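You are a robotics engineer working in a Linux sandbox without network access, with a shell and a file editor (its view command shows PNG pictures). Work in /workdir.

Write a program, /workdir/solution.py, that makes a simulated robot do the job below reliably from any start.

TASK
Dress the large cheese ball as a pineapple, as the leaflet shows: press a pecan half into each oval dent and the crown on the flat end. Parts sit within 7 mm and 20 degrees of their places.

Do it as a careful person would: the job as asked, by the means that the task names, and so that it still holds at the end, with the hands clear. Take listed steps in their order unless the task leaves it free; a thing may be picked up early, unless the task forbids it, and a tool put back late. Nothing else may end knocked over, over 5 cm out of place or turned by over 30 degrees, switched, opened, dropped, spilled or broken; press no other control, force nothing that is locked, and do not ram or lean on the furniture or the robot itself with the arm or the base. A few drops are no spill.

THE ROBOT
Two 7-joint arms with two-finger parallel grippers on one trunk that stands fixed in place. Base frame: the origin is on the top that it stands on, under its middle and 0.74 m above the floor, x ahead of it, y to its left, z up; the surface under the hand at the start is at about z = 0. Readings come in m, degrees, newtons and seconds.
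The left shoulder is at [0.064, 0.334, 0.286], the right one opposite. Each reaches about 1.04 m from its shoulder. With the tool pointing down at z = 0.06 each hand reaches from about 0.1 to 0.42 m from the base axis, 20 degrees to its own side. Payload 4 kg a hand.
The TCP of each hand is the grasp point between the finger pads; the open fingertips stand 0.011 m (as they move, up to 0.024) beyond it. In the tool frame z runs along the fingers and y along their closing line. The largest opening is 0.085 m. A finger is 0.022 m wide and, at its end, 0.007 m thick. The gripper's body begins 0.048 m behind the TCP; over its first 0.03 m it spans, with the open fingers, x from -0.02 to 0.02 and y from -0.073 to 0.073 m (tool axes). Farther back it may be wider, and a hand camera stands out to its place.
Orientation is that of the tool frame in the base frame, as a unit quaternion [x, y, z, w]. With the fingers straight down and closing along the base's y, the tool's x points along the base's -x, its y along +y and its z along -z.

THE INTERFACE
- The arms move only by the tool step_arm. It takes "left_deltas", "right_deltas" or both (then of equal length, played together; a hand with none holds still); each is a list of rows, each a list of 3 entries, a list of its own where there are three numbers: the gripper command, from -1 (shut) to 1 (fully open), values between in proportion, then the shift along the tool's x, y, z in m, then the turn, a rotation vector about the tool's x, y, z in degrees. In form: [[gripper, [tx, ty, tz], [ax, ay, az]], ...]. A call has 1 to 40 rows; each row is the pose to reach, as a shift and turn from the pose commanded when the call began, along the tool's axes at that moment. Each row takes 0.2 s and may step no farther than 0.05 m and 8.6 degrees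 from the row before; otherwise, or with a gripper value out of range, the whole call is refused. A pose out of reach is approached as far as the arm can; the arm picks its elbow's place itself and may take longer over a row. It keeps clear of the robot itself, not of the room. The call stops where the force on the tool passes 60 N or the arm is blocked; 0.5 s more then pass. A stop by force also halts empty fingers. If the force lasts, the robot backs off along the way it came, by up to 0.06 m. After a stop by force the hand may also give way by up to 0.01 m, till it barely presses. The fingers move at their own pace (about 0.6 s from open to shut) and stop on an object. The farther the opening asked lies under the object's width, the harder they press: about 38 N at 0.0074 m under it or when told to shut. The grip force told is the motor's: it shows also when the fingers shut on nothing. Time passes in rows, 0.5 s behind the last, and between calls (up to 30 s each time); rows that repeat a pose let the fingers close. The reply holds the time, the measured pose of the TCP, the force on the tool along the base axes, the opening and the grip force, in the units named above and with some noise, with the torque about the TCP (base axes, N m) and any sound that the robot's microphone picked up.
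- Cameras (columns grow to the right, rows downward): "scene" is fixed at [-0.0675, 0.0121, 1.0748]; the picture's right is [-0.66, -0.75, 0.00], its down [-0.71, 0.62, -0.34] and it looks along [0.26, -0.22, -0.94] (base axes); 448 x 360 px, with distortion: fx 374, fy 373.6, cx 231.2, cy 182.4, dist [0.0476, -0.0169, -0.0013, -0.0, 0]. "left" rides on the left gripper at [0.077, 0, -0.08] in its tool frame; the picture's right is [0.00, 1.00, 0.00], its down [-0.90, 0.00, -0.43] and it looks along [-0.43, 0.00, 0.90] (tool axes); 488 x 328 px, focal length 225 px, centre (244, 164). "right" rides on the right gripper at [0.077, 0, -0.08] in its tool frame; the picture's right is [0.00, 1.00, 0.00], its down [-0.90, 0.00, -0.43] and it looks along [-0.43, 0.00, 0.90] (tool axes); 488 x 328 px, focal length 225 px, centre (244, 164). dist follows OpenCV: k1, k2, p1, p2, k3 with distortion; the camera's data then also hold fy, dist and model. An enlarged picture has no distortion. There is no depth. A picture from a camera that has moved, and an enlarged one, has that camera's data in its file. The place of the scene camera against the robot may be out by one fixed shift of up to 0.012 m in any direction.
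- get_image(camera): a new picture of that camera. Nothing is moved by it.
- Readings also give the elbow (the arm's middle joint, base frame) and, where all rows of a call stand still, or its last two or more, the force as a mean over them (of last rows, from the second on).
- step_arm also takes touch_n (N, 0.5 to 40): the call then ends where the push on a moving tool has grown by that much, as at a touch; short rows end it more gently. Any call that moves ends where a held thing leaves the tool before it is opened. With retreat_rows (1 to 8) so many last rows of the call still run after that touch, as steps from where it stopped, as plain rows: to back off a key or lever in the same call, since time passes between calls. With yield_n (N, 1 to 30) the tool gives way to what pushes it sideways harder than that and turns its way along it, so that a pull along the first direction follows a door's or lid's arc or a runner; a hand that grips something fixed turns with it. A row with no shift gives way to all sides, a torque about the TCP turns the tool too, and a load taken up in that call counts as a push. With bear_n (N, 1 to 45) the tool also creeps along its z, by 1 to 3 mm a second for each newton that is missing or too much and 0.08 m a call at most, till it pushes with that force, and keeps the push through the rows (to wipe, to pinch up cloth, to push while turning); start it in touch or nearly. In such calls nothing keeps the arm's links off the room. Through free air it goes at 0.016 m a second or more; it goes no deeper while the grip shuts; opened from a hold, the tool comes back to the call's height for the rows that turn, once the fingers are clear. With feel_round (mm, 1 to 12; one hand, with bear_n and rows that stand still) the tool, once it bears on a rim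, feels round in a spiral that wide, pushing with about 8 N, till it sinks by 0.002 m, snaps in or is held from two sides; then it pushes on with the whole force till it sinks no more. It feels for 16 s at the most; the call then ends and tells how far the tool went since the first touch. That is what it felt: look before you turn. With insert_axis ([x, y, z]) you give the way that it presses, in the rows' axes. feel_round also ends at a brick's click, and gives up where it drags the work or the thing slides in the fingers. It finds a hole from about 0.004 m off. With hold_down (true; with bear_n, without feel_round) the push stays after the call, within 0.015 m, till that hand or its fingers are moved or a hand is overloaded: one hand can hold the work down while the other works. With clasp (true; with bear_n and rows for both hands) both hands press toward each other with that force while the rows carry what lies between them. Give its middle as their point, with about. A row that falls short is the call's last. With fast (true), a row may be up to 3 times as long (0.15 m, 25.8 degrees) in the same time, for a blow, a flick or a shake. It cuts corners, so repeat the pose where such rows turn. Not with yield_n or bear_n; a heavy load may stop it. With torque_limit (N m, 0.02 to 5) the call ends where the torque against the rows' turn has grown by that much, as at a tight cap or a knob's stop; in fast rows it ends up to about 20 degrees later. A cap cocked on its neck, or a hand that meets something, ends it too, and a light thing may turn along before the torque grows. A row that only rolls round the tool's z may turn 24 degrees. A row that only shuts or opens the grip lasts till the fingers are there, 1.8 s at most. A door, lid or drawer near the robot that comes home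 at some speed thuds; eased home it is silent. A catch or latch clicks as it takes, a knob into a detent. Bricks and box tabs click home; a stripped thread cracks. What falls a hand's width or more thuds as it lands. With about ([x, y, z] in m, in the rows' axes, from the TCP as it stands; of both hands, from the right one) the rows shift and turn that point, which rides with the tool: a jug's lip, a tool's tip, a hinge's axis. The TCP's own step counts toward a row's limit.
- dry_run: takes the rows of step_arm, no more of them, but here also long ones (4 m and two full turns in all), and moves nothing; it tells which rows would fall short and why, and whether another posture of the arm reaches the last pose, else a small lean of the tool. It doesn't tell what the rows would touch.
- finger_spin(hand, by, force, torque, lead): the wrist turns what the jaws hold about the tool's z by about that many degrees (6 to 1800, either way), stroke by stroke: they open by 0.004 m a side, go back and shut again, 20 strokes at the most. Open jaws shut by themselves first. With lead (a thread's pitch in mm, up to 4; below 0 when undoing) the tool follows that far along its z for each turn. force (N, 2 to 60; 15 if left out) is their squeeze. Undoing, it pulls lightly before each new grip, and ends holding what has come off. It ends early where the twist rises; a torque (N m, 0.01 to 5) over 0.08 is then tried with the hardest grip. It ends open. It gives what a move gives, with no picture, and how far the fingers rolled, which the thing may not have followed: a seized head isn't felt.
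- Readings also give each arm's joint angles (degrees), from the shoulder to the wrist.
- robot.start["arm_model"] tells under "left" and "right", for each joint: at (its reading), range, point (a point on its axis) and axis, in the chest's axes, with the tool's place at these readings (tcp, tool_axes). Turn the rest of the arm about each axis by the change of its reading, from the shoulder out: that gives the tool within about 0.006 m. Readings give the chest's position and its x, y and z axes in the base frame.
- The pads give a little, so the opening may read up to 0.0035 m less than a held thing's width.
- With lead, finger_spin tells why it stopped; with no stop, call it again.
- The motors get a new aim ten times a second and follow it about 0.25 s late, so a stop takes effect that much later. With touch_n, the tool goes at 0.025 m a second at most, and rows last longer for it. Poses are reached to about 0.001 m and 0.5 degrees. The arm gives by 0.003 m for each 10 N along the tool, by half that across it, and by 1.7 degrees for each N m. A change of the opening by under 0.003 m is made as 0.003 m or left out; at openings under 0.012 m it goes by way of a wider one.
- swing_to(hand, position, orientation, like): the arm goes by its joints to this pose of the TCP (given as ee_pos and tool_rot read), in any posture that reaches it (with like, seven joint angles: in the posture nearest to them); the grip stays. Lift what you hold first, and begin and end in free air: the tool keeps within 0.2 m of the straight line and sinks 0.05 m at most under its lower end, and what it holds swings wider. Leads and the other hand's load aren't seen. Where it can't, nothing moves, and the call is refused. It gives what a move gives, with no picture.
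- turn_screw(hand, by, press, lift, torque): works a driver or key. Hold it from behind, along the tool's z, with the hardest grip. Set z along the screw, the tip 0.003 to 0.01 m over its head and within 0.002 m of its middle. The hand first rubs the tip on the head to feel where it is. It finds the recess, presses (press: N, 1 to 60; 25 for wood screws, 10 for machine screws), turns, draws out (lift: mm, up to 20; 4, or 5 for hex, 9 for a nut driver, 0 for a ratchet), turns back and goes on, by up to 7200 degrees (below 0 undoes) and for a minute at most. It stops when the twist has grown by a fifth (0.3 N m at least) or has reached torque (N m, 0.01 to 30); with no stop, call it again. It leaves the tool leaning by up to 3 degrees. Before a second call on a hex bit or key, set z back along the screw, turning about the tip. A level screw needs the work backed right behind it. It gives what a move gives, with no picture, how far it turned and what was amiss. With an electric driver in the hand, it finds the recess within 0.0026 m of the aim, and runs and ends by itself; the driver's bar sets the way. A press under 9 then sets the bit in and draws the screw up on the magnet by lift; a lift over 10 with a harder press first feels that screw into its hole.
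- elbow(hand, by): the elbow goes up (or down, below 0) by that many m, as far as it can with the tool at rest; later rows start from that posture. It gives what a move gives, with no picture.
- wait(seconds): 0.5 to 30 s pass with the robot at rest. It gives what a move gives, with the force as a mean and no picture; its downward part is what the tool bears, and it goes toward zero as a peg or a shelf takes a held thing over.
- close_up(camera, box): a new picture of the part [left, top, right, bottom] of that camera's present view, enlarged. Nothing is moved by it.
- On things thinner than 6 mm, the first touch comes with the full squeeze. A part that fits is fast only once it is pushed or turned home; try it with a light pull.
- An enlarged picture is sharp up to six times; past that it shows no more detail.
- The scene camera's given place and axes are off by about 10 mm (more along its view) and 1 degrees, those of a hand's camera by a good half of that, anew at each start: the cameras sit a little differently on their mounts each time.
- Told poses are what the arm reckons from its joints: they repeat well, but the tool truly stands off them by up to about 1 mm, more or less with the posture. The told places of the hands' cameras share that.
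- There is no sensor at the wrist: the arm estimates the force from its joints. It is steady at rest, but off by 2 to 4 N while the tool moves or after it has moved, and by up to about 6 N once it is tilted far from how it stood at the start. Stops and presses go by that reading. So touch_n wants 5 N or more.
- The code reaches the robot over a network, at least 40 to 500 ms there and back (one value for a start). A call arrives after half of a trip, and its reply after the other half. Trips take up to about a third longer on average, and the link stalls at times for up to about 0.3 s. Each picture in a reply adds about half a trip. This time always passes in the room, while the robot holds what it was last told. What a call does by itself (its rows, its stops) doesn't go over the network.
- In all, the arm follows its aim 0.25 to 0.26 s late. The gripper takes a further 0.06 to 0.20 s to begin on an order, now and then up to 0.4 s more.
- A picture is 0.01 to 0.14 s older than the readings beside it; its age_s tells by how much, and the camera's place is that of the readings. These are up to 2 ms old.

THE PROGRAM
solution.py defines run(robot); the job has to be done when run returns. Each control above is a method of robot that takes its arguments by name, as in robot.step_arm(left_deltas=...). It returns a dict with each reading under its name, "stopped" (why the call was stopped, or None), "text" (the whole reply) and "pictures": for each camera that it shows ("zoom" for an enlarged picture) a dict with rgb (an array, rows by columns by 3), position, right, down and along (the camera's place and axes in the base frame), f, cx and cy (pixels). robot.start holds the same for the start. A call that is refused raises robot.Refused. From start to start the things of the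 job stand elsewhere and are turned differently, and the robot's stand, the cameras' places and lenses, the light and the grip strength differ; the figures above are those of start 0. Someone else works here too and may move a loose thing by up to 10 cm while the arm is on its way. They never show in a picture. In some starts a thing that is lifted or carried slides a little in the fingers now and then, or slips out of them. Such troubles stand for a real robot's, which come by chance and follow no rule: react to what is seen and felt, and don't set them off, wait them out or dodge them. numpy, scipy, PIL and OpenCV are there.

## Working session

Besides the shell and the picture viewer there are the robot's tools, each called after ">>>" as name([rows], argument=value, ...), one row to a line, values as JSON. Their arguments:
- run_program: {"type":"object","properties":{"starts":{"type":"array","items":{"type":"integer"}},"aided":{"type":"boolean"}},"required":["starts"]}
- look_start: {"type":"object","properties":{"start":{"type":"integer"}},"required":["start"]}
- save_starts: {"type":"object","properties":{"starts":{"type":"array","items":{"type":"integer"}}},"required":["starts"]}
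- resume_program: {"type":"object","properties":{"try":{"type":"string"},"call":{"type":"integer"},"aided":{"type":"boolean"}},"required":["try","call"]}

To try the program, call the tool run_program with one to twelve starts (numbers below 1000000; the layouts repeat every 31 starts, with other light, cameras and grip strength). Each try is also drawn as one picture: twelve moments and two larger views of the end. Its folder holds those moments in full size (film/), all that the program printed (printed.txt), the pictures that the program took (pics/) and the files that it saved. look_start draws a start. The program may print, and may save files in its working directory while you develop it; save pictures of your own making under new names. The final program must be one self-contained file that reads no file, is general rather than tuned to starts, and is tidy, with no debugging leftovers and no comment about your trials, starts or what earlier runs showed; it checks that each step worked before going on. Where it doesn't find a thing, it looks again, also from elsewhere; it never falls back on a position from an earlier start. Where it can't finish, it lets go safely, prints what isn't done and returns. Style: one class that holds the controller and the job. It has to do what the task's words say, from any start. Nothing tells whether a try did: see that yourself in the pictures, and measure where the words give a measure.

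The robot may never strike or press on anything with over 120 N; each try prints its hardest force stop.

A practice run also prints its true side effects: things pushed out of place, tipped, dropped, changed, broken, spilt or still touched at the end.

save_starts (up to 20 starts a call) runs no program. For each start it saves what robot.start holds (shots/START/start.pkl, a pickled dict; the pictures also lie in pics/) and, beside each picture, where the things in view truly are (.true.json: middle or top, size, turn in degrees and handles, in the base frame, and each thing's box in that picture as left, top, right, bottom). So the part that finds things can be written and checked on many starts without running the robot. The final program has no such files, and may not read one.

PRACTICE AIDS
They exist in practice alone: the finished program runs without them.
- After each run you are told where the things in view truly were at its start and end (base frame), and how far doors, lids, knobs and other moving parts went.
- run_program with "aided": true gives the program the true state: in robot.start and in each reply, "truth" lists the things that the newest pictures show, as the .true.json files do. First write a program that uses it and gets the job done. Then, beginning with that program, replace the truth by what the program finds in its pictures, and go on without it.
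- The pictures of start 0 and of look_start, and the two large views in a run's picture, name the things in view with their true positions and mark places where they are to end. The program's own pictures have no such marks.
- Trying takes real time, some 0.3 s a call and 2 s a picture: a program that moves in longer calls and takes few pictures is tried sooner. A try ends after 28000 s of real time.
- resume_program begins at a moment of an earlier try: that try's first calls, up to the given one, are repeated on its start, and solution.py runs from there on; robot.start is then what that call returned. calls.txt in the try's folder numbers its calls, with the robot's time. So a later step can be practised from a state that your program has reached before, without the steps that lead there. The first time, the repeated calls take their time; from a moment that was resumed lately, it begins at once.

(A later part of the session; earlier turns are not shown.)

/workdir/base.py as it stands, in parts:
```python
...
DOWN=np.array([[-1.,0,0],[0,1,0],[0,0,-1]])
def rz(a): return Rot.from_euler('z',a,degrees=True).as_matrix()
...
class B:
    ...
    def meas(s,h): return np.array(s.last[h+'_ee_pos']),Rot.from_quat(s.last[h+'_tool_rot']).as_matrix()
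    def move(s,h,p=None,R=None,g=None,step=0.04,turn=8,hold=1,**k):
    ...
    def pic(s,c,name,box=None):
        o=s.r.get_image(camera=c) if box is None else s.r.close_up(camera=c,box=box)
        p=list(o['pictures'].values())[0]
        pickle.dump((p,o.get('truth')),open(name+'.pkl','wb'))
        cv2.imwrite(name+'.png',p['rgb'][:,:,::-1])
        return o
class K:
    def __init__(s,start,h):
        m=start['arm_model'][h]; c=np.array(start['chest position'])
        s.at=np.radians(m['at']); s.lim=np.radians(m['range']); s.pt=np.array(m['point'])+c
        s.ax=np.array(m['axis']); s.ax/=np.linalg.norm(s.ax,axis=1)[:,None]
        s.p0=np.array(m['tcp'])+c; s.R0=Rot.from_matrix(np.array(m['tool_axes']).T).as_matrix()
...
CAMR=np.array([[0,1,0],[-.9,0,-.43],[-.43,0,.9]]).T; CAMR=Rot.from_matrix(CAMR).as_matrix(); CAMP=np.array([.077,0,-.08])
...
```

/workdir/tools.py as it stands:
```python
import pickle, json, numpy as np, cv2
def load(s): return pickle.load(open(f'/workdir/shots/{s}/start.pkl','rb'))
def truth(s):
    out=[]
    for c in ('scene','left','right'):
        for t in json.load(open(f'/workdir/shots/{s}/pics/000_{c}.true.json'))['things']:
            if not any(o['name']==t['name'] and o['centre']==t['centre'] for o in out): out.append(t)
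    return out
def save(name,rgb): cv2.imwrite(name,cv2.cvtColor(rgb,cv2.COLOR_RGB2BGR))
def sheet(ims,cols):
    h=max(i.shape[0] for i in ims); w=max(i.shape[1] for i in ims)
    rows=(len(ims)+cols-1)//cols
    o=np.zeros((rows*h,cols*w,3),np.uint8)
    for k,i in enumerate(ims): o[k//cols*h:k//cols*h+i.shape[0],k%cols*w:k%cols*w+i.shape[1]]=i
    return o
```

>>> run_program(starts=[0], aided=true)

```text
start 0: the program ran to its end; ended at 95 s after 41 calls; force stops 0; side effects: none; picture: runs/005_start0/film.png
truly, at the start (base frame, m): large cheese ball middle [0.361, -0.223, 0.029], turned -92.0 degrees; pecan half middle [0.399, -0.002, 0.005], turned -148.0 degrees; pecan half middle [0.337, -0.458, 0.013], turned 23.0 degrees; pecan half middle [0.371, 0.065, 0.009], turned -85.0 degrees; pecan half middle [0.166, -0.213, 0.005], turned -157.0 degrees; pecan half middle [0.448, 0.013, 0.005], turned 107.0 degrees; pecan half middle [0.503, -0.594, 0.005], turned -155.0 degrees; pecan half middle [0.415, 0.065, 0.005], turned 32.0 degrees; pecan half middle [0.504, -0.276, 0.005], turned -28.0 degrees; pecan half middle [0.359, 0.248, 0.005], turned 56.0 degrees; pecan half middle [0.5, -0.023, 0.005], turned 40.0 degrees; pecan half middle [0.188, -0.01, 0.005], turned 31.0 degrees; pecan half middle [0.37, -0.524, 0.013], turned -26.0 degrees; pineapple crown middle [0.498, -0.497, 0.05], turned 180.0 degrees; pecan board middle [0.344, -0.548, 0.004], turned -99.0 degrees; leaflet middle [0.636, -0.21, 0.133], turned -90.0 degrees
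truly, at the end (base frame, m): large cheese ball middle [0.361, -0.223, 0.029], turned -92.0 degrees; pecan half middle [0.399, -0.002, 0.005], turned -148.0 degrees; pecan half middle [0.337, -0.458, 0.013], turned 23.0 degrees; pecan half middle [0.371, 0.065, 0.009], turned -85.0 degrees; pecan half middle [0.166, -0.213, 0.005], turned -157.0 degrees; pecan half middle [0.448, 0.013, 0.005], turned 107.0 degrees; pecan half middle [0.503, -0.594, 0.005], turned -155.0 degrees; pecan half middle [0.415, 0.065, 0.005], turned 32.0 degrees; pecan half middle [0.504, -0.276, 0.005], turned -28.0 degrees; pecan half middle [0.359, 0.248, 0.005], turned 56.0 degrees; pecan half middle [0.127, -0.407, 0.005], turned -128.0 degrees; pecan half middle [0.5, -0.023, 0.005], turned 40.0 degrees; pecan half middle [0.188, -0.536, 0.005], turned -35.0 degrees; pecan half middle [0.188, -0.01, 0.005], turned 31.0 degrees; pecan half middle [0.37, -0.524, 0.013], turned -26.0 degrees; pineapple crown middle [0.498, -0.497, 0.05], turned 180.0 degrees
swing [  47.   39.   51.   91.  -28.   90. -169.] [46.9, 39.2, 50.7, 91.3, -27.6, 90.3, -169.4] dt 2.2 err [-0.0004  0.0003 -0.0001] None
swing [ 100.   25.   93.  128.  -31.   54. -169.] [99.6, 26.2, 94.0, 127.3, -31.9, 55.0, -167.4] dt 3.5 err [-0.0002 -0.0004 -0.0002] None
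swing [  18.   42.   44.   99.  -39.   93. -131.] [17.3, 41.5, 43.3, 98.9, -39.3, 92.7, -131.3] dt 4.7 err [ 0.0003  0.0004 -0.0008] None
swing [  31.   47.  -11.   72. -169.  -98.  -49.] [29.2, 47.4, -13.7, 72.1, -167.9, -98.9, -50.6] dt 10.6 err [0.0005 0.0003 0.0002] None
swing [ -47.   21.  -64.  123. -169.  -44.   68.] [-48.5, 22.3, -65.9, 122.8, -167.5, -44.6, 66.5] dt 6.9 err [ 0.0001 -0.0002  0.0006] None
swing [  23.   29.  -33.  101. -149.  -78.   21.] [22.3, 29.9, -34.4, 101.3, -148.7, -78.5, 20.5] dt 4.2 err [0.0004 0.0004 0.0002] None
swing [  20.   42.  -27.   78. -157.  -95.   45.] [19.2, 42.5, -28.0, 78.2, -156.5, -95.7, 44.0] dt 2.2 err [-0.     -0.0003 -0.0003] None
swing [   4.   22.  -33.  104. -161.  -68.   73.] [1.7, 22.2, -35.7, 103.6, -159.9, -68.4, 71.6] dt 2.5 err [-0.0003  0.0003  0.0004] None
swing [ -54.   23.  -55.  123. -169.  -44.   83.] [-54.6, 23.2, -56.2, 123.6, -168.0, -44.3, 81.8] dt 3.6 err [-0.0002  0.     -0.0004] None
swing [ -75.   53.  -59.  118. -169.  -47.  104.] [-75.7, 54.2, -61.5, 118.1, -166.8, -47.6, 100.8] dt 2.5 err [-0.      0.0004 -0.0002] None
refused it found no way there; nothing moved 0.24676150465257157
swing [ -68.   10.  -83.  106. -169.  -73.  -18.] [-68.2, 10.1, -82.6, 106.1, -169.6, -72.8, -17.3] dt 7.1 err [ 0.0001 -0.0002  0.0002] None
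swing [-104.   44.  -49.  139.  -94.   15.   -7.] [-101.5, 41.8, -45.1, 139.5, -94.3, 18.7, -6.8] dt 5.5 err [-0.      0.0002 -0.0003] None
swing [ -68.   10.  -83.  106. -169.  -73.  -18.] [-67.9, 10.2, -82.8, 106.1, -169.4, -72.8, -17.9] dt 5.7 err [-0.0001  0.0007 -0.0001] None
swing [ -65.   58. -118.  119. -169.  -40.   43.] [-63.9, 59.4, -119.4, 118.9, -165.4, -40.1, 38.7] dt 3.7 err [ 0.      0.0002 -0.0004] None
0.0216
swing [ -83.   12.  -81.  105. -168.  -73.   -1.] [-84.3, 12.2, -82.2, 105.3, -167.3, -73.2, -1.6] dt 3.3 err [ 0.0003 -0.0004  0.0003] None
swing [ 58.  44.  40.  77. -40. 111. -15.] [56.5, 43.5, 37.4, 77.2, -39.0, 110.3, -16.5] dt 7.4 err [ 0.0001  0.0002 -0.0003] None
swing [ 38.   9.  55. 133. -28.  84. -17.] [39.9, 8.8, 58.0, 132.9, -27.7, 83.9, -16.2] dt 3.5 err [-0.0007  0.      0.    ] None
```

```bash
cd /workdir; cat >> tools.py <<'EOF'
import os,glob
def rd(run,n):
    d=glob.glob(f'/workdir/runs/{run:03d}_*')[0] if isinstance(run,int) else run
    return pickle.load(open(f'{d}/{n}.pkl','rb'))[0]
def show(run,names,cols=3,out='v/a.png',scale=1):
    ims=[]
    for n in names:
        try: im=rd(run,n)['rgb'].copy()
        except FileNotFoundError: continue
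        if scale!=1: im=cv2.resize(im,None,fx=scale,fy=scale,interpolation=cv2.INTER_CUBIC)
        cv2.putText(im,n,(5,20),0,0.6,(255,0,0),2); ims.append(im)
    save(out,sheet(ims,cols))
EOF
python3 -c "
from tools import *
show(5,['b%d'%i for i in range(8)]+['e0','e1','cr0','f0'],4)
show(5,['g0','g1','g2','g3','m0','m1'],3,'v/b.png',1.2)
"
```

```text
(no output)
```

View /workdir/v/a.png

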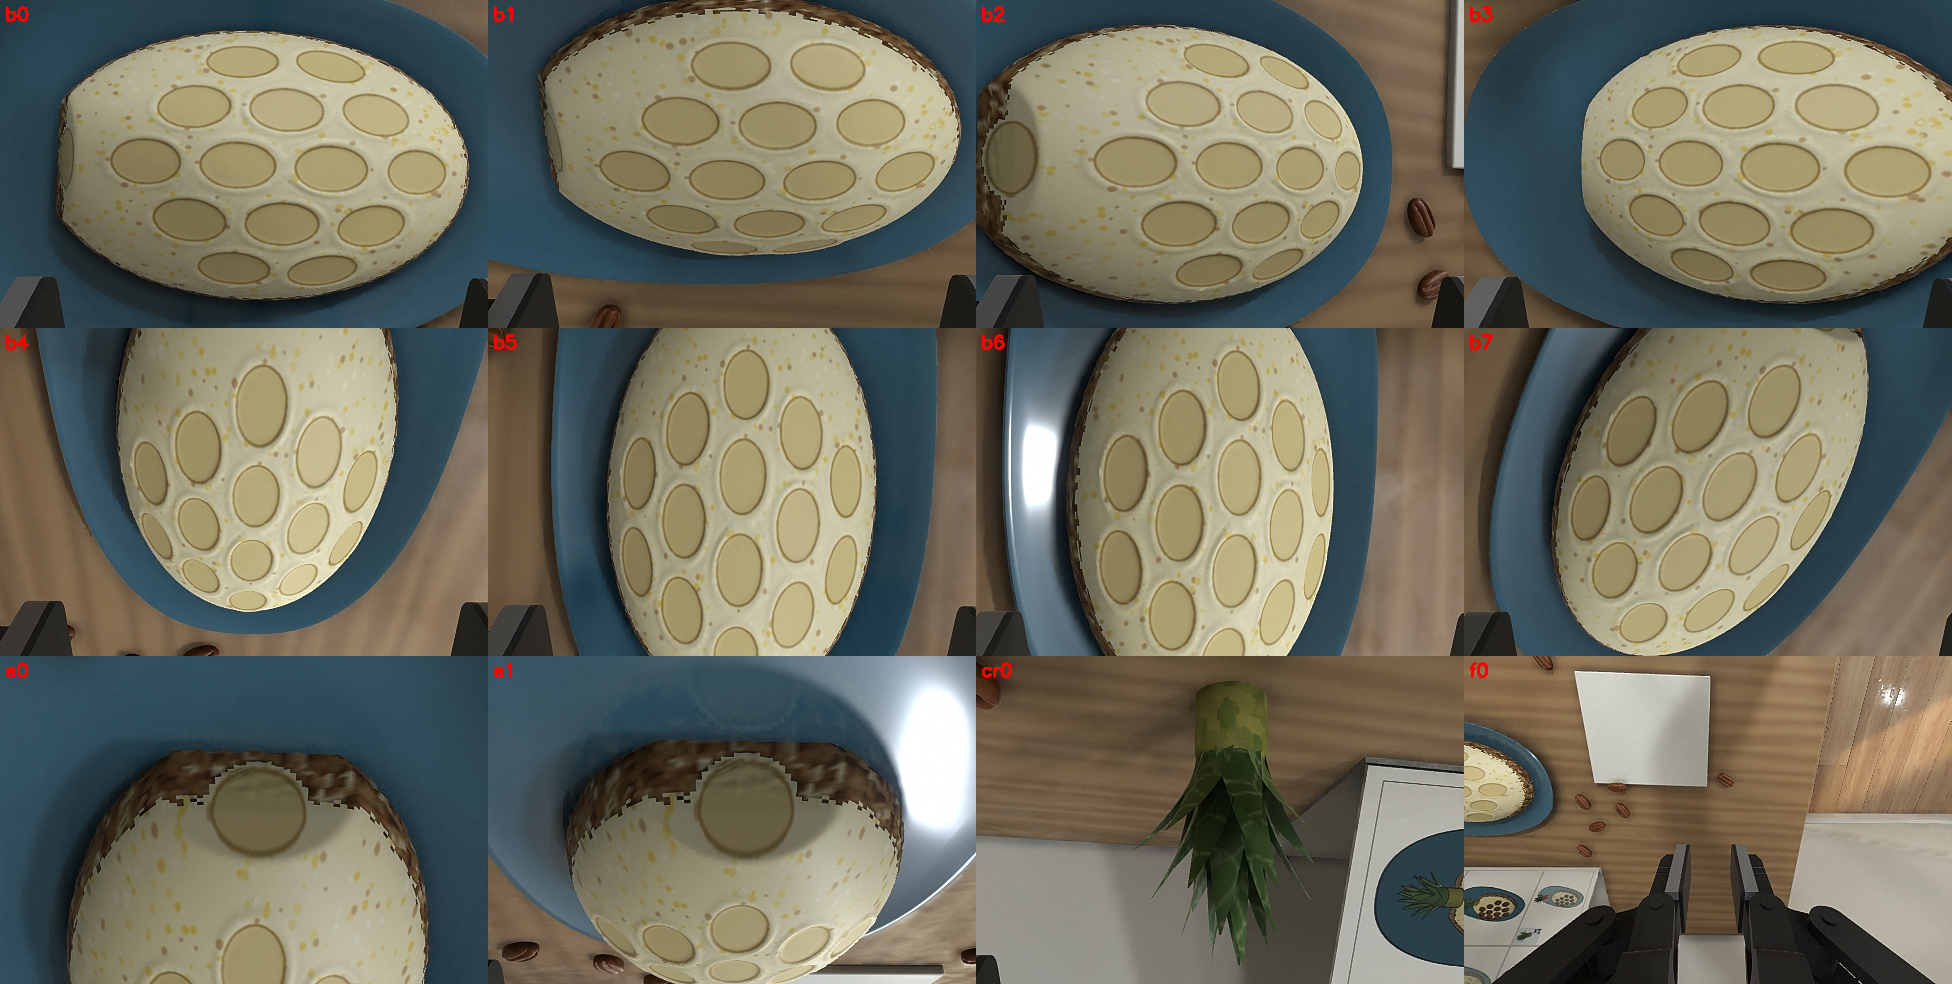

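View /workdir/v/b.png

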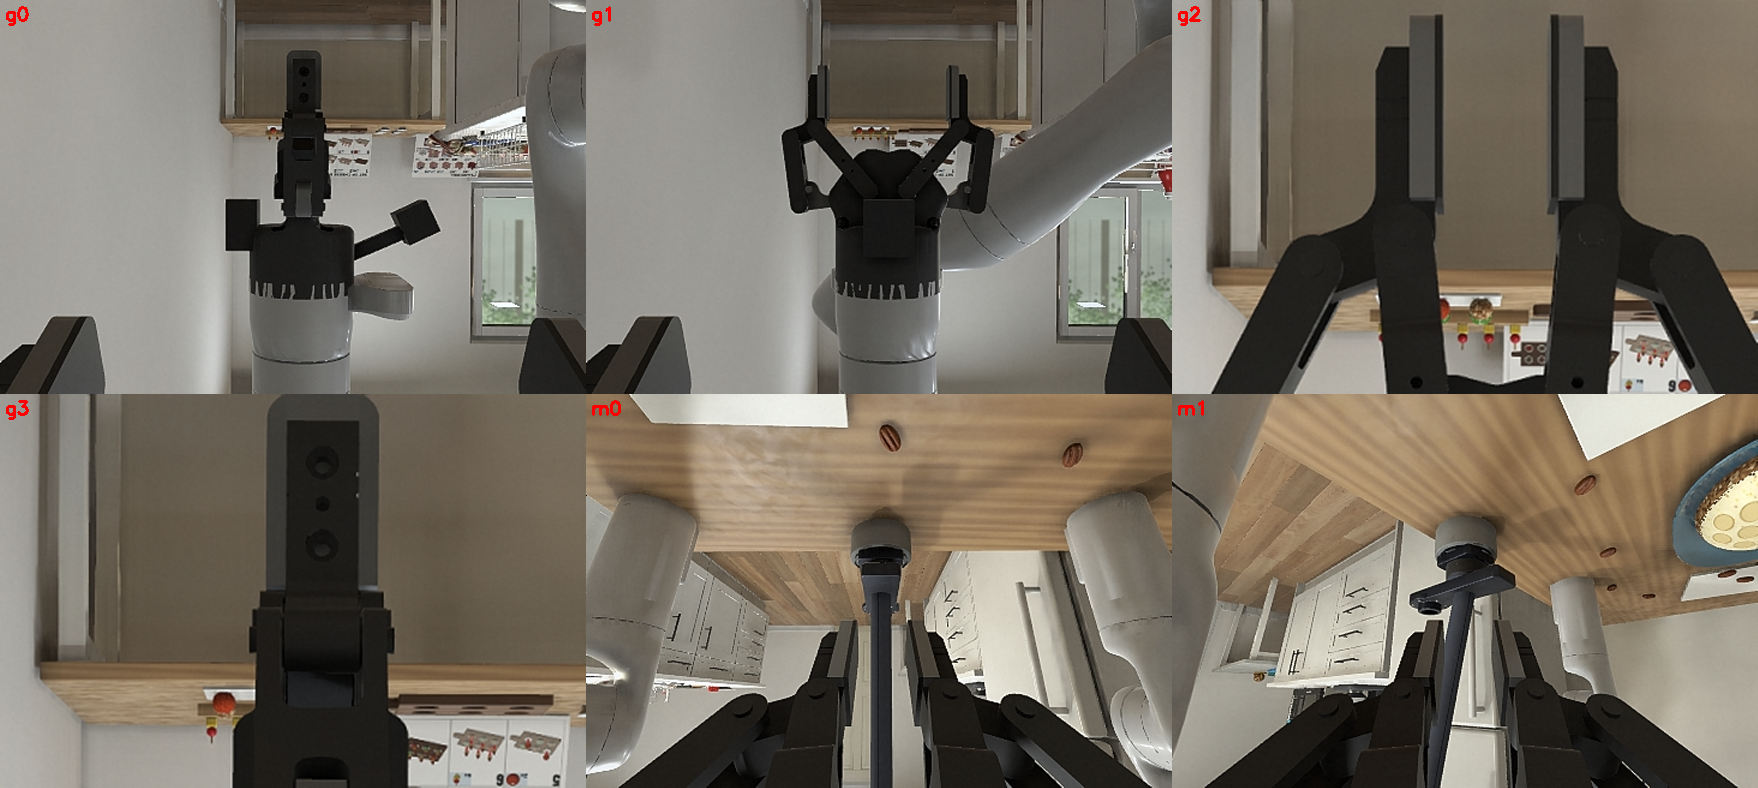

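```bash
cd /workdir; cat > recon.py <<'EOF'
from tools import *
from scipy.optimize import least_squares
from scipy.spatial.transform import Rotation as Rot
from scipy.ndimage import map_coordinates
np.set_printoptions(precision=4,suppress=True,linewidth=150)
def ovals(rgb):
    f=cv2.GaussianBlur(rgb.astype(np.float32),(0,0),0.8)+1
    r=f[...,2]/f[...,0]
    ball=(f[...,1]/f[...,0]>0.85)&(r<0.9)&(f[...,0]>60)
    t=cv2.threshold((r[ball]*255).astype(np.uint8),0,255,cv2.THRESH_OTSU)[0]/255
    m=((r<t)&(f[...,1]/f[...,0]>0.7)).astype(np.uint8)
    m=cv2.morphologyEx(m,cv2.MORPH_OPEN,np.ones((5,5)))
    out=[]
    for c in cv2.findContours(m,cv2.RETR_EXTERNAL,cv2.CHAIN_APPROX_NONE)[0]:
        if len(c)<40: continue
        e=cv2.fitEllipse(c); a=cv2.contourArea(c)
        if abs(a/(np.pi*e[1][0]*e[1][1]/4)-1)<0.03 and 300<a<9000 and c.min()>1 and c[...,1].max()<326: out.append(e)
    return out
def rim(rgb,e):
    g=cv2.GaussianBlur(rgb[...,1].astype(np.float32),(0,0),0.7)
    t=np.linspace(0,2*np.pi,48,endpoint=False); a=np.radians(e[2]); R=np.array([[np.cos(a),-np.sin(a)],[np.sin(a),np.cos(a)]])
    p=np.c_[np.cos(t)*e[1][0]/2,np.sin(t)*e[1][1]/2]@R.T+e[0]
    n=np.c_[np.cos(t)/e[1][0],np.sin(t)/e[1][1]]@R.T; n/=np.linalg.norm(n,axis=1)[:,None]
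    s=np.arange(-5,3,.1); q=p[:,None]+n[:,None]*s[None,:,None]
    v=map_coordinates(g,[q[...,1],q[...,0]],order=3,mode='nearest')
    return p+n*s[v.argmin(1)][:,None]
def cam(p): return p['position'],Rot.from_matrix(np.c_[p['right'],p['down'],p['along']]).as_matrix()
def rays(p,uv,cal=np.zeros(6)):
    o,R=cam(p); o=o+R@cal[:3]; R=R@Rot.from_rotvec(cal[3:]).as_matrix()
    d=np.c_[(uv[:,0]+.5-p['cx'])/p['f'],(uv[:,1]+.5-p['cy'])/p['f'],np.ones(len(uv))]@R.T
    return o,d/np.linalg.norm(d,axis=1)[:,None]
def recon(run,names,C,yaw,init=None):
    Rb=Rot.from_euler('z',yaw,degrees=True).as_matrix(); C=np.array([C[0],C[1],0])
    obs=[]
    for n in names:
        try: p=rd(run,n)
        except FileNotFoundError: continue
        for e in ovals(p['rgb']):
            pts=rim(p['rgb'],e); o,d=rays(p,np.array([e[0]]))
            o=Rb.T@(o-C); d=d[0]@Rb
            ts=np.arange(.05,.5,.0005); X=o+ts[:,None]*d
            ins=(((X-[-.04,0,.012])/[.105,.062,.045])**2).sum(1)<1
            ins&=X[:,0]<.055
            if ins.any(): obs.append((p,pts,X[ins.argmax()],n))
    cl=[];idx=[]
    for p,pts,X,n in obs:
        d=[np.linalg.norm((np.mean(c,0)-X)) for c in cl]
        if d and min(d)<.014: cl[int(np.argmin(d))].append(X); idx.append(int(np.argmin(d)))
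        else: cl.append([X]); idx.append(len(cl)-1)
    good=[i for i in range(len(cl)) if len(cl[i])>=3]
    obs=[(o,good.index(i)) for o,i in zip(obs,idx) if i in good]
    x0=[np.zeros(6)]
    for i in good:
        X=np.mean(cl[i],0); n=(X-[-.04,0,.012])/np.array([.105,.062,.045])**2; n/=np.linalg.norm(n)
        if X[0]>.045: n=np.array([1,0,.2])
        x0.append(np.r_[X,0,np.arctan2(n[0],np.hypot(n[1],n[2])),np.arctan2(-n[1],n[2]),.0165,.0105])
    def res(x):
        r=[]
        for (p,pts,_,_),i in obs:
            m=x[6+8*i:14+8*i]; R=Rot.from_euler('zyx',m[3:6]).as_matrix()
            o,d=rays(p,pts,x[:6]); o=Rb.T@(o-C); d=d@Rb
            X=o+d*(((m[:3]-o)@R[:,2])/(d@R[:,2]))[:,None]; L=(X-m[:3])@R
            r.append((np.hypot(L[:,0]/m[6],L[:,1]/m[7])-1)*12*np.abs(d@R[:,2])**.5)
        return np.concatenate(r+[x[:3]*20,x[3:6]*10])
    s=least_squares(res,np.concatenate(x0),loss='soft_l1',f_scale=.2,x_scale='jac',max_nfev=25)
    print('rms',np.sqrt(np.mean(s.fun**2)),'cal',s.x[:3]*1e3,np.degrees(s.x[3:6]))
    M=s.x[6:].reshape(-1,8); cnt=[len(cl[i]) for i in good]
    o=np.lexsort((M[:,0],np.round(M[:,1]/.023)))
    for i in o: print(cnt[i],(M[i,:3]*1e3).round(1),np.degrees(M[i,3:6]).round(1),(M[i,6:]*1e3).round(2))
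    return M[o]
if __name__=='__main__':
    M=recon(5,['b%d'%i for i in range(8)]+['e0','e1'],[.361,-.223],-92); np.save('M0.npy',M)
EOF
time python3 recon.py
```

```text
rms 0.522824209863839 cal [-5.3296  2.1377 -6.7846] [ 0.5754  0.1886 -0.2608]
5 [-68.1 -48.6  39.2] [ 1.2 -9.8 39. ] [16.71 10.3 ]
5 [-25.3 -48.5  43.5] [ 1.4  1.8 41.6] [16.53 11.56]
7 [-89.  -25.7  46.4] [  1.7 -15.7  20.2] [16.6  10.16]
6 [-46.6 -25.8  53.4] [ 0.5 -4.  16.9] [16.58 10.11]
6 [ -4.4 -25.7  52.2] [-0.4  7.  17.6] [16.63 10.14]
6 [-110.1    0.1   43.9] [  0.3 -22.4   0.6] [16.73  9.95]
8 [-67.8   0.2  54.7] [-0.1 -9.1 -0.4] [16.67 10.04]
8 [-25.6   0.3  57.3] [ 0.   1.4 -0.5] [16.64 10.04]
5 [16.7  0.2 52.4] [ 0.4 11.8 -3.7] [16.55 10.5 ]
5 [-88.7  26.3  47.4] [ -0.7 -16.5 -18.8] [16.58 10.  ]
8 [-46.8  26.2  53.2] [ -0.6  -3.8 -17.7] [16.58 10.14]
3 [-68.   49.3  39.4] [-11.4 -11.  -44. ] [16.99 11.83]
4 [-67.7  49.1  40.2] [  2.4  -9.8 -31.9] [16.49  9.45]
7 [-25.6  49.2  43. ] [ -0.5   1.7 -38.7] [16.6  10.49]
real	0m22.665s
user	0m25.676s
sys	0m0.131s
```

```bash
cd /workdir; cat > recon2.py <<'EOF'
from recon import *
# x,y,z,pitch,roll,spin
H=np.array([[-110.1,0,43.9,-22.4,0,0],[-67.8,0,54.7,-9.1,0,0],[-25.6,0,57.3,1.4,0,0],[16.7,0,52.4,11.8,0,0],
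[-89,26,47,-16,-19,0],[-46.7,26,53.3,-4,-17.5,0],[-4.4,26,52.2,7,-17.6,0],[-68,49,39.3,-9.8,-39,0],[-25.5,49,43.2,1.8,-39,0],[61,0,28,80,0,0]])
def model(H,sz):
    out=[]
    for k,h in enumerate(H):
        for s in ([1,-1] if 4<=k<9 else [0]):
            R=Rot.from_euler('zyx',[h[5]*s,h[3],h[4]*s],degrees=True).as_matrix()
            out.append((np.array([h[0],h[1]*s,h[2]])*1e-3,R,sz[:2]*1e-3 if k<9 else sz[[2,2]]*1e-3))
    return out
def proj(p,X,cal):
    o,R=cam(p); o=o+R@cal[:3]; R=R@Rot.from_rotvec(cal[3:]).as_matrix()
    c=(X-o)@R; return c[:,:2]/c[:,2:]*p['f']+[p['cx']-.5,p['cy']-.5],o
def go(run,names,C,yaw,cal,H=H,free=True):
    P=[rd(run,n) for n in names]
    x=np.r_[cal,H.ravel(),16.6,10.1,14.,0.]; C=np.array([*C,0])
    t=np.linspace(0,2*np.pi,40,endpoint=False)
    def rings(x):
        Rb=Rot.from_euler('z',yaw+x[-1],degrees=True).as_matrix()
        return [((c+np.c_[np.cos(t)*s[0],np.sin(t)*s[1],0*t]@R.T)@Rb.T+C,Rb@R[:,2]) for c,R,s in model(x[6:-4].reshape(-1,6),x[-4:-1])]
    for w in (8,6,4,3,2,2):
        obs=[]
        for p in P:
            g=cv2.GaussianBlur(p['rgb'][...,1].astype(np.float32),(0,0),0.8)
            for i,(X,n) in enumerate(rings(x)):
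                uv,o=proj(p,X,x[:6]); v=o-X.mean(0)
                if v@n/np.linalg.norm(v)<.45 or uv.min()<3 or uv[:,0].max()>485 or uv[:,1].max()>324: continue
                tg=np.roll(uv,-1,0)-np.roll(uv,1,0); nn=np.c_[tg[:,1],-tg[:,0]]; nn/=np.linalg.norm(nn,axis=1)[:,None]
                ww=w*(2 if i==14 else 1)
                s=np.arange(-ww,ww,.1); q=uv[:,None]+nn[:,None]*s[None,:,None]
                val=map_coordinates(g,[q[...,1],q[...,0]],order=3,mode='nearest')
                obs.append((p,i,uv+nn*s[val.argmin(1)][:,None],nn))
        def res(x):
            rr=rings(x)
            return np.concatenate([((proj(p,rr[i][0],x[:6])[0]-uv)*nn).sum(1) for p,i,uv,nn in obs]+[x[:3]*20,x[3:6]*10,(x[6:-4]-H.ravel())*.01])
        s=least_squares(res,x,loss='cauchy',f_scale=.7,x_scale='jac',max_nfev=6); x=s.x
        print(w,len(obs),np.median(abs(s.fun)))
    print('cal',x[:3]*1e3,np.degrees(x[3:6])); print(x[6:-4].reshape(-1,6).round(1),x[-4:])
    ims=[]
    for p in P:
        im=p['rgb'].copy()
        for X,n in rings(x):
            for u in proj(p,X,x[:6])[0]: cv2.circle(im,tuple(np.round(u).astype(int)),1,(255,0,0),-1)
        ims.append(im)
    save('v/a.png',sheet(ims[-4:],4))
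    return x
if __name__=='__main__':
    go(5,['b%d'%i for i in range(8)]+['e0','e1'],[.361,-.223],-92,np.r_[np.array([-5.3,2.1,-6.8])*1e-3,np.radians([.575,.19,-.26])])
EOF
time python3 recon2.py
```

```text
8 99 0.6079610764741751
6 103 0.5680843132059008
4 103 0.5401133128104809
3 103 0.5272338219888675
2 103 0.5490226757323344
2 102 0.5383225713660662
cal [-6.1886 -0.1805 -5.0053] [0.1152 0.3588 0.109 ]
[[-109.9    0.    43.5  -22.9    0.    -0. ]
 [ -67.6   -0.    54.3   -8.6    0.     0. ]
 [ -25.6   -0.    56.7    1.6   -0.    -0. ]
 [  16.5   -0.    51.9   12.2   -0.    -0. ]
 [ -88.6   25.8   46.2  -15.6  -19.5   -0.8]
 [ -46.6   25.9   52.8   -3.6  -16.8   -0.3]
 [  -4.6   25.9   51.5    7.   -17.1   -0. ]
 [ -67.5   48.7   39.6   -9.7  -38.7   -0.2]
 [ -25.6   48.7   42.6    1.9  -36.1   -0.4]
 [  58.7    0.    21.8   42.9   -0.    -0. ]] [16.4872  9.9819 15.2449 -0.3468]
real	0m19.770s
user	0m22.692s
sys	0m0.089s
```

View /workdir/v/a.png

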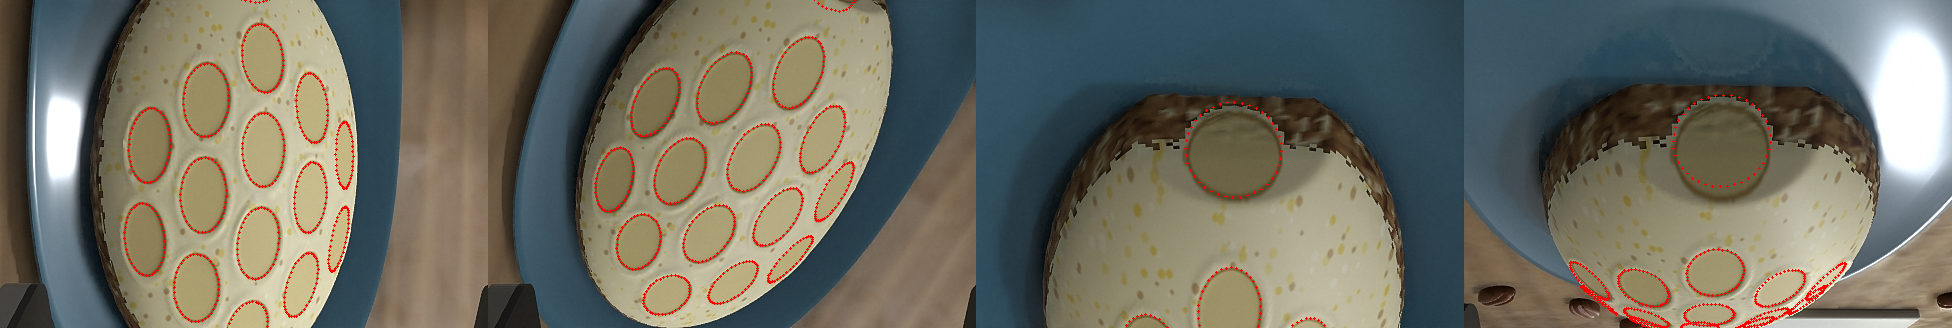

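```bash
cd /workdir; cat > t.py <<'EOF'
from recon2 import *
cal=np.r_[np.array([-6.19,-.18,-5.0])*1e-3,np.radians([.115,.359,.109])]
Rb=Rot.from_euler('z',-92.35,degrees=True).as_matrix(); C=np.array([.361,-.223,0])
def tri(obs):
    A=np.zeros((3,3));b=np.zeros(3)
    for n,uv in obs:
        o,d=rays(rd(5,n),np.array([uv],float),cal); d=d[0]; M=np.eye(3)-np.outer(d,d); A+=M;b+=M@o
    return Rb.T@(np.linalg.solve(A,b)-C)*1e3
c=tri([('e0',(258,155)),('e1',(258,153)),('b2',(35,157))]);print(c)
print(tri([('e0',(258,199)),('e1',(258,198)),('b2',(61,157))]))
print(tri([('e0',(258,111)),('e1',(258,108)),('b2',(10,157))]))
H[:9]=[[-109.9,0,43.5,-22.9,0,0],[-67.6,0,54.3,-8.6,0,0],[-25.6,0,56.7,1.6,0,0],[16.5,0,51.9,12.2,0,0],[-88.6,25.8,46.2,-15.6,-19.5,0],[-46.6,25.9,52.8,-3.6,-16.8,0],[-4.6,25.9,51.5,7,-17.1,0],[-67.5,48.7,39.6,-9.7,-38.7,0],[-25.6,48.7,42.6,1.9,-36.1,0]]
H[9]=[c[0],0,c[2],65,0,0]
go(5,['b%d'%i for i in range(8)]+['e0','e1'],[.361,-.223],-92.35,cal,H)
EOF
python3 t.py
```

```text
[60.1056  0.0945 26.6528]
[52.5147 -0.1107 38.6836]
[68.1369  0.3296 14.9067]
8 101 0.5558790274990696
6 100 0.5195359464053355
4 100 0.5102643192904337
3 101 0.5061589983632012
2 100 0.5307841318548858
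2 101 0.5285296760372376
cal [-6.1677 -0.3461 -4.3059] [0.0805 0.3595 0.0669]
[[-109.7    0.    43.4  -23.    -0.     0. ]
 [ -67.6   -0.    54.3   -8.6   -0.    -0. ]
 [ -25.6   -0.    56.6    1.6    0.    -0. ]
 [  16.4    0.    51.8   12.3   -0.    -0. ]
 [ -88.5   25.7   46.2  -15.6  -19.5   -0.8]
 [ -46.6   25.8   52.8   -3.6  -16.8   -0.3]
 [  -4.6   25.8   51.5    7.1  -17.2   -0. ]
 [ -67.4   48.6   39.6   -9.8  -38.8   -0.2]
 [ -25.6   48.5   42.6    1.9  -36.2   -0.4]
 [  61.6    0.    25.    59.8   -0.     0. ]] [16.4485  9.9594 15.9311  0.0401]
```

View /workdir/v/a.png

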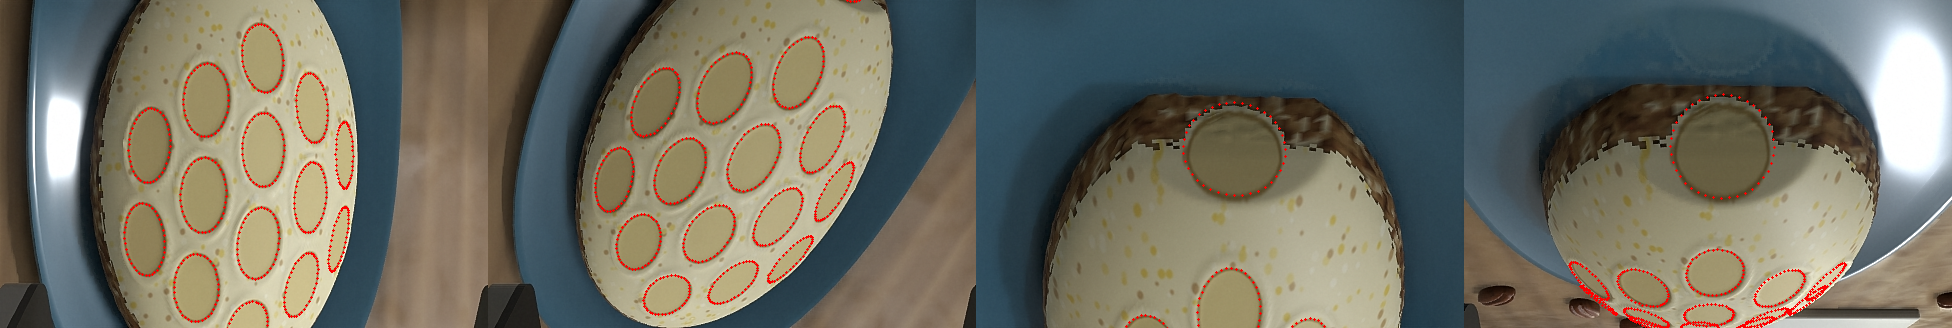

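```bash
cd /workdir; cat >> base.py <<'EOF'
HALF=[[-109.7,0,43.4,-23,0],[-67.6,0,54.3,-8.7,0],[-25.6,0,56.6,1.6,0],[16.4,0,51.8,12.2,0],[-88.5,25.7,46.2,-15.6,-19.5],[-46.6,25.8,52.8,-3.6,-17],[-4.6,25.8,51.5,7.1,-17.2],[-67.4,48.6,39.6,-9.8,-38.8],[-25.6,48.5,42.6,1.9,-36.3]]
DENTS=[(np.array([h[0],h[1]*s,h[2]])*1e-3,Rot.from_euler('zyx',[0,h[3],h[4]*s],degrees=True).as_matrix()) for h in HALF for s in([1,-1] if h[1] else [0])]
def box(b,h,pt,rad):
    p,R=b.cmd[h]; c=(R@CAMR).T@(np.array(pt)-p-R@CAMP); u=244+225*c[0]/c[2]; v=164+225*c[1]/c[2]; r=225*rad/c[2]
    return [float(max(0,u-r*1.488)),float(max(0,v-r)),float(min(488,u+r*1.488)),float(min(328,v+r))]
def G(w): return w/.085*2-1
def log(b,h,tag=''):
    o=b.last; p,R=b.meas(h)
    extra=[l for l in o['text'].split('\n') if not l.startswith(('left','right','chest','t:'))]
    print(tag,'dev',((b.cmd[h][0]-p)@R*1e3).round(1),'F',(np.array(o[h+'_contact_force'])@R).round(1),'w',o[h+'_grip_width'],'gf',o[h+'_grip_force'],*extra)
def near(o,p,name='pecan half'):
    T=[t for t in o['truth'] if t['name']==name]
    t=min(T,key=lambda t:np.linalg.norm(np.array(t['centre'])-p)); return t['centre'],t['yaw'],t['tilt'],t['foot_top_z']
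EOF
cat base.py > solution.py; cat >> solution.py <<'EOF'
def run(robot):
    np.set_printoptions(suppress=True,precision=4)
    b=B(robot); h='right'
    b.move('left',[0.33,0.22,0.30])
    Rb=rz(-92.3); C=np.array([.361,-.223,0])
    for k,(pc,yaw,di,zt) in enumerate([([.503,-.594,0],25,2,.001),([.37,-.524,.008],-26,12,.002)]):
        pc=np.array(pc); R=rz(yaw)@DOWN
        b.move(h,pc+[0,0,.2],R,g=G(.034)); b.move(h,pc+[0,0,.07]); b.pic(h,f'p{k}',box(b,h,pc,.03))
        if k==0:
            b.move(h,pc+[0,0,.03])
            for z in (.026,.025,.024,.023,.022,.021): b.move(h,pc+[0,0,z],hold=3); log(b,h,z)
        b.move(h,pc+[0,0,.024+zt],hold=2)
        b.move(h,g=G(.015),hold=5); log(b,h,'grip')
        b.move(h,pc+[0,0,.15]); log(b,h,'lift')
        tip=b.cmd[h][0]+R[:,2]*.024
        o=b.pic(h,f'h{k}',box(b,h,tip,.025)); print(near(o,tip),tip)
        c,Rd=DENTS[di]; c=Rb@c+C; Rd=Rb@Rd; Rt=Rd@DOWN; n=Rd[:,2]
        b.move(h,c+n*.09,Rt); b.pic(h,f'a{k}',box(b,h,c,.05))
        b.move(h,c+n*(.024+zt+.004),hold=3); log(b,h,'above')
        for d in (2,1,0,-1,-2,-3,-4,-5):
            b.move(h,c+n*(.024+zt+d*1e-3),hold=3); log(b,h,d)
        o=b.pic(h,f'i{k}',box(b,h,c,.03)); print(near(o,c),c+n*.0045)
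        b.move(h,c+n*(.024+zt),hold=3); log(b,h,'back')
        b.move(h,c+n*(.024+zt+.001),hold=3); log(b,h,'pull')
        b.move(h,g=G(.024),hold=4); log(b,h,'open')
        b.move(h,c+n*.09)
        o=b.pic(h,f'r{k}',box(b,h,c,.03)); print(near(o,c),c+n*.0045)
        b.move(h,c+[0,0,.15],rz(-60)@DOWN)
EOF
```

```text
(no output)
```

>>> run_program(starts=[0], aided=true)

```text
start 0: the program ran to its end; ended at 83 s after 58 calls; force stops 0; side effects: none; picture: runs/006_start0/film.png
truly, at the start (base frame, m): large cheese ball middle [0.361, -0.223, 0.029], turned -92.0 degrees; pecan half middle [0.399, -0.002, 0.005], turned -148.0 degrees; pecan half middle [0.337, -0.458, 0.013], turned 23.0 degrees; pecan half middle [0.371, 0.065, 0.009], turned -85.0 degrees; pecan half middle [0.166, -0.213, 0.005], turned -157.0 degrees; pecan half middle [0.448, 0.013, 0.005], turned 107.0 degrees; pecan half middle [0.503, -0.594, 0.005], turned -155.0 degrees; pecan half middle [0.415, 0.065, 0.005], turned 32.0 degrees; pecan half middle [0.504, -0.276, 0.005], turned -28.0 degrees; pecan half middle [0.359, 0.248, 0.005], turned 56.0 degrees; pecan half middle [0.5, -0.023, 0.005], turned 40.0 degrees; pecan half middle [0.188, -0.01, 0.005], turned 31.0 degrees; pecan half middle [0.37, -0.524, 0.013], turned -26.0 degrees; pineapple crown middle [0.498, -0.497, 0.05], turned 180.0 degrees; pecan board middle [0.344, -0.548, 0.004], turned -99.0 degrees; leaflet middle [0.636, -0.21, 0.133], turned -90.0 degrees
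truly, at the end (base frame, m): large cheese ball middle [0.361, -0.223, 0.029], turned -92.0 degrees; pecan half middle [0.399, -0.002, 0.005], turned -148.0 degrees; pecan half middle [0.337, -0.458, 0.013], turned 23.0 degrees; pecan half middle [0.371, 0.065, 0.009], turned -85.0 degrees; pecan half middle [0.166, -0.213, 0.005], turned -157.0 degrees; pecan half middle [0.448, 0.013, 0.005], turned 107.0 degrees; pecan half middle [0.411, -0.295, 0.013], turned 138.0 degrees; pecan half middle [0.415, 0.065, 0.005], turned 32.0 degrees; pecan half middle [0.504, -0.276, 0.005], turned -28.0 degrees; pecan half middle [0.359, 0.248, 0.005], turned 56.0 degrees; pecan half middle [0.5, -0.023, 0.005], turned 40.0 degrees; pecan half middle [0.188, -0.536, 0.005], turned -35.0 degrees; pecan half middle [0.188, -0.01, 0.005], turned 31.0 degrees; pecan half middle [0.37, -0.524, 0.013], turned -26.0 degrees; pineapple crown middle [0.483, -0.454, 0.024], turned -165.0 degrees; pecan board middle [0.344, -0.548, 0.004], turned -99.0 degrees
-0.5 -0.  -0.1] F [-1.7  0.5  0.1] w 0.0335 gf 0.2
0.025 dev [-0.4 -0.5 -0.3] F [-0.2  1.   0.1] w 0.0335 gf 0.0
0.024 dev [-0.6 -0.4 -0.3] F [ 0.4  0.4 -1.3] w 0.0335 gf 0.1
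0.023 dev [-0.5 -0.2  0.4] F [-0.7  0.8 -2.9] w 0.0335 gf 0.2
0.022 dev [-0.5 -0.1  1.3] F [-0.1  1.8 -5.7] w 0.0335 gf 0.1
0.021 dev [-0.4  0.   2.3] F [ 0.3  2.2 -7.7] w 0.0338 gf 0.9
grip dev [-0.2  0.2 -0.4] F [ 1.1  0.9 -0.6] w 0.0169 gf 5.9
lift dev [ 0.  -0.1  0.3] F [1. 3. 0.] w 0.0169 gf 6.9
([0.503, -0.593, 0.13], -155.0, 0, [0.126, 0.135]) [ 0.503 -0.594  0.126]
above dev [72.9 -0.2  2.3] F [ 1.4 -0.1 -1.5] w 0.0169 gf 6.4
2 dev [72.5 -0.5  2.6] F [ 0.1 -0.4 -0.7] w 0.0169 gf 6.5
1 dev [72.3 -0.3  2.3] F [ 0.2 -0.3  0. ] w 0.0169 gf 6.0
0 dev [72.6 -0.2  2.2] F [-0.5 -0.3 -0.3] w 0.0169 gf 6.5
-1 dev [72.7 -0.3  2.4] F [ 0.9 -0.   0. ] w 0.0169 gf 6.4
-2 dev [72.7 -0.1  2.1] F [0.7 1.2 1.1] w 0.0169 gf 6.1
-3 dev [72.7 -0.1  2. ] F [0.1 1.1 0.6] w 0.0169 gf 5.8
-4 dev [72.7 -0.3  2.1] F [ 0.5 -0.   0.4] w 0.0169 gf 6.4
-5 dev [72.6 -0.2  2.4] F [0.1 0.  0.8] w 0.0169 gf 6.3
([0.385, -0.265, 0.057], 108.0, 1, [0.052, 0.062]) [ 0.362  -0.1975  0.0611]
back dev [72.5 -0.1  2.4] F [ 0.7 -0.9  2.2] w 0.0169 gf 6.6
pull dev [72.5 -0.1  2.5] F [ 1.1 -0.2  1.8] w 0.0169 gf 6.2
open dev [72.6 -0.1  2.5] F [ 1.1 -0.2  1.8] w 0.0245 gf 0.1
([0.411, -0.295, 0.013], 138.0, 0, [0.008, 0.017]) [ 0.362  -0.1975  0.0611]
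grip dev [140.   31.3   0.7] F [0.5 0.7 1. ] w 0.0151 gf 0.1
lift dev [139.3  31.8   1.4] F [ 0.6  1.7 -0.4] w 0.0151 gf 0.1
([0.37, -0.524, 0.013], -26.0, 0, [0.008, 0.017]) [ 0.37  -0.524  0.134]
above dev [141.3  67.5  -6.6] F [ 0.5 -0.9  0.7] w 0.0151 gf 0.0
2 dev [142.4  67.3  -6.4] F [ 0.9 -1.3  1.8] w 0.0151 gf 0.1
1 dev [142.7  66.7  -6.5] F [ 0.2 -0.7  1.2] w 0.0151 gf 0.1
0 dev [142.4  67.3  -6.7] F [ 1.4 -0.8  1.3] w 0.0151 gf 0.1
-1 dev [142.9  66.9  -6.9] F [ 0.6 -0.3  0.5] w 0.0151 gf 0.1
-2 dev [143.5  67.2  -7.2] F [-0.  -0.1  0.6] w 0.0151 gf 0.1
-3 dev [144.   66.7  -7.2] F [ 0.1 -0.5  1.8] w 0.0151 gf 0.1
-4 dev [144.4  66.7  -6.2] F [ 0.1 -0.5  1.8] w 0.0151 gf 0.0
-5 dev [144.9  67.2  -6.8] F [0.5 0.4 0.7] w 0.0151 gf 0.1
([0.411, -0.295, 0.013], 138.0, 0, [0.008, 0.017]) [ 0.4131 -0.1996  0.0462]
back dev [142.4  67.2  -7. ] F [1.4 1.3 2.2] w 0.0151 gf 0.1
pull dev [142.8  67.4  -6.7] F [1.6 2.3 2.5] w 0.0151 gf 0.1
open dev [142.8  67.4  -6.7] F [1.7 2.3 2.4] w 0.0245 gf 0.0
([0.411, -0.295, 0.013], 138.0, 0, [0.008, 0.017]) [ 0.4131 -0.1996  0.0462]
```

```bash
cd /workdir; head -8 runs/006_start0/printed.txt; head -22 runs/006_start0/calls.txt | tr '\n' ';'; python3 -c "
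from tools import *
show(6,['p0','h0','a0','i0'],4)
"
```

```text
0.026 dev [-0.5 -0.  -0.1] F [-1.7  0.5  0.1] w 0.0335 gf 0.2
0.025 dev [-0.4 -0.5 -0.3] F [-0.2  1.   0.1] w 0.0335 gf 0.0
0.024 dev [-0.6 -0.4 -0.3] F [ 0.4  0.4 -1.3] w 0.0335 gf 0.1
0.023 dev [-0.5 -0.2  0.4] F [-0.7  0.8 -2.9] w 0.0335 gf 0.2
0.022 dev [-0.5 -0.1  1.3] F [-0.1  1.8 -5.7] w 0.0335 gf 0.1
0.021 dev [-0.4  0.   2.3] F [ 0.3  2.2 -7.7] w 0.0338 gf 0.9
grip dev [-0.2  0.2 -0.4] F [ 1.1  0.9 -0.6] w 0.0169 gf 5.9
lift dev [ 0.  -0.1  0.3] F [1. 3. 0.] w 0.0169 gf 6.9
1 2.6 s step_arm;2 4.5 s step_arm;3 6.1 s step_arm;4 6.2 s close_up;5 7.5 s step_arm;6 9.0 s step_arm;7 10.4 s step_arm;8 11.9 s step_arm;9 13.4 s step_arm;10 14.8 s step_arm;11 16.2 s step_arm;12 17.5 s step_arm;13 19.5 s step_arm;14 21.1 s step_arm;15 21.3 s close_up;16 25.3 s step_arm;17 25.4 s close_up;18 27.2 s step_arm;19 28.6 s step_arm;20 30.0 s step_arm;21 31.5 s step_arm;22 33.0 s step_arm;
```

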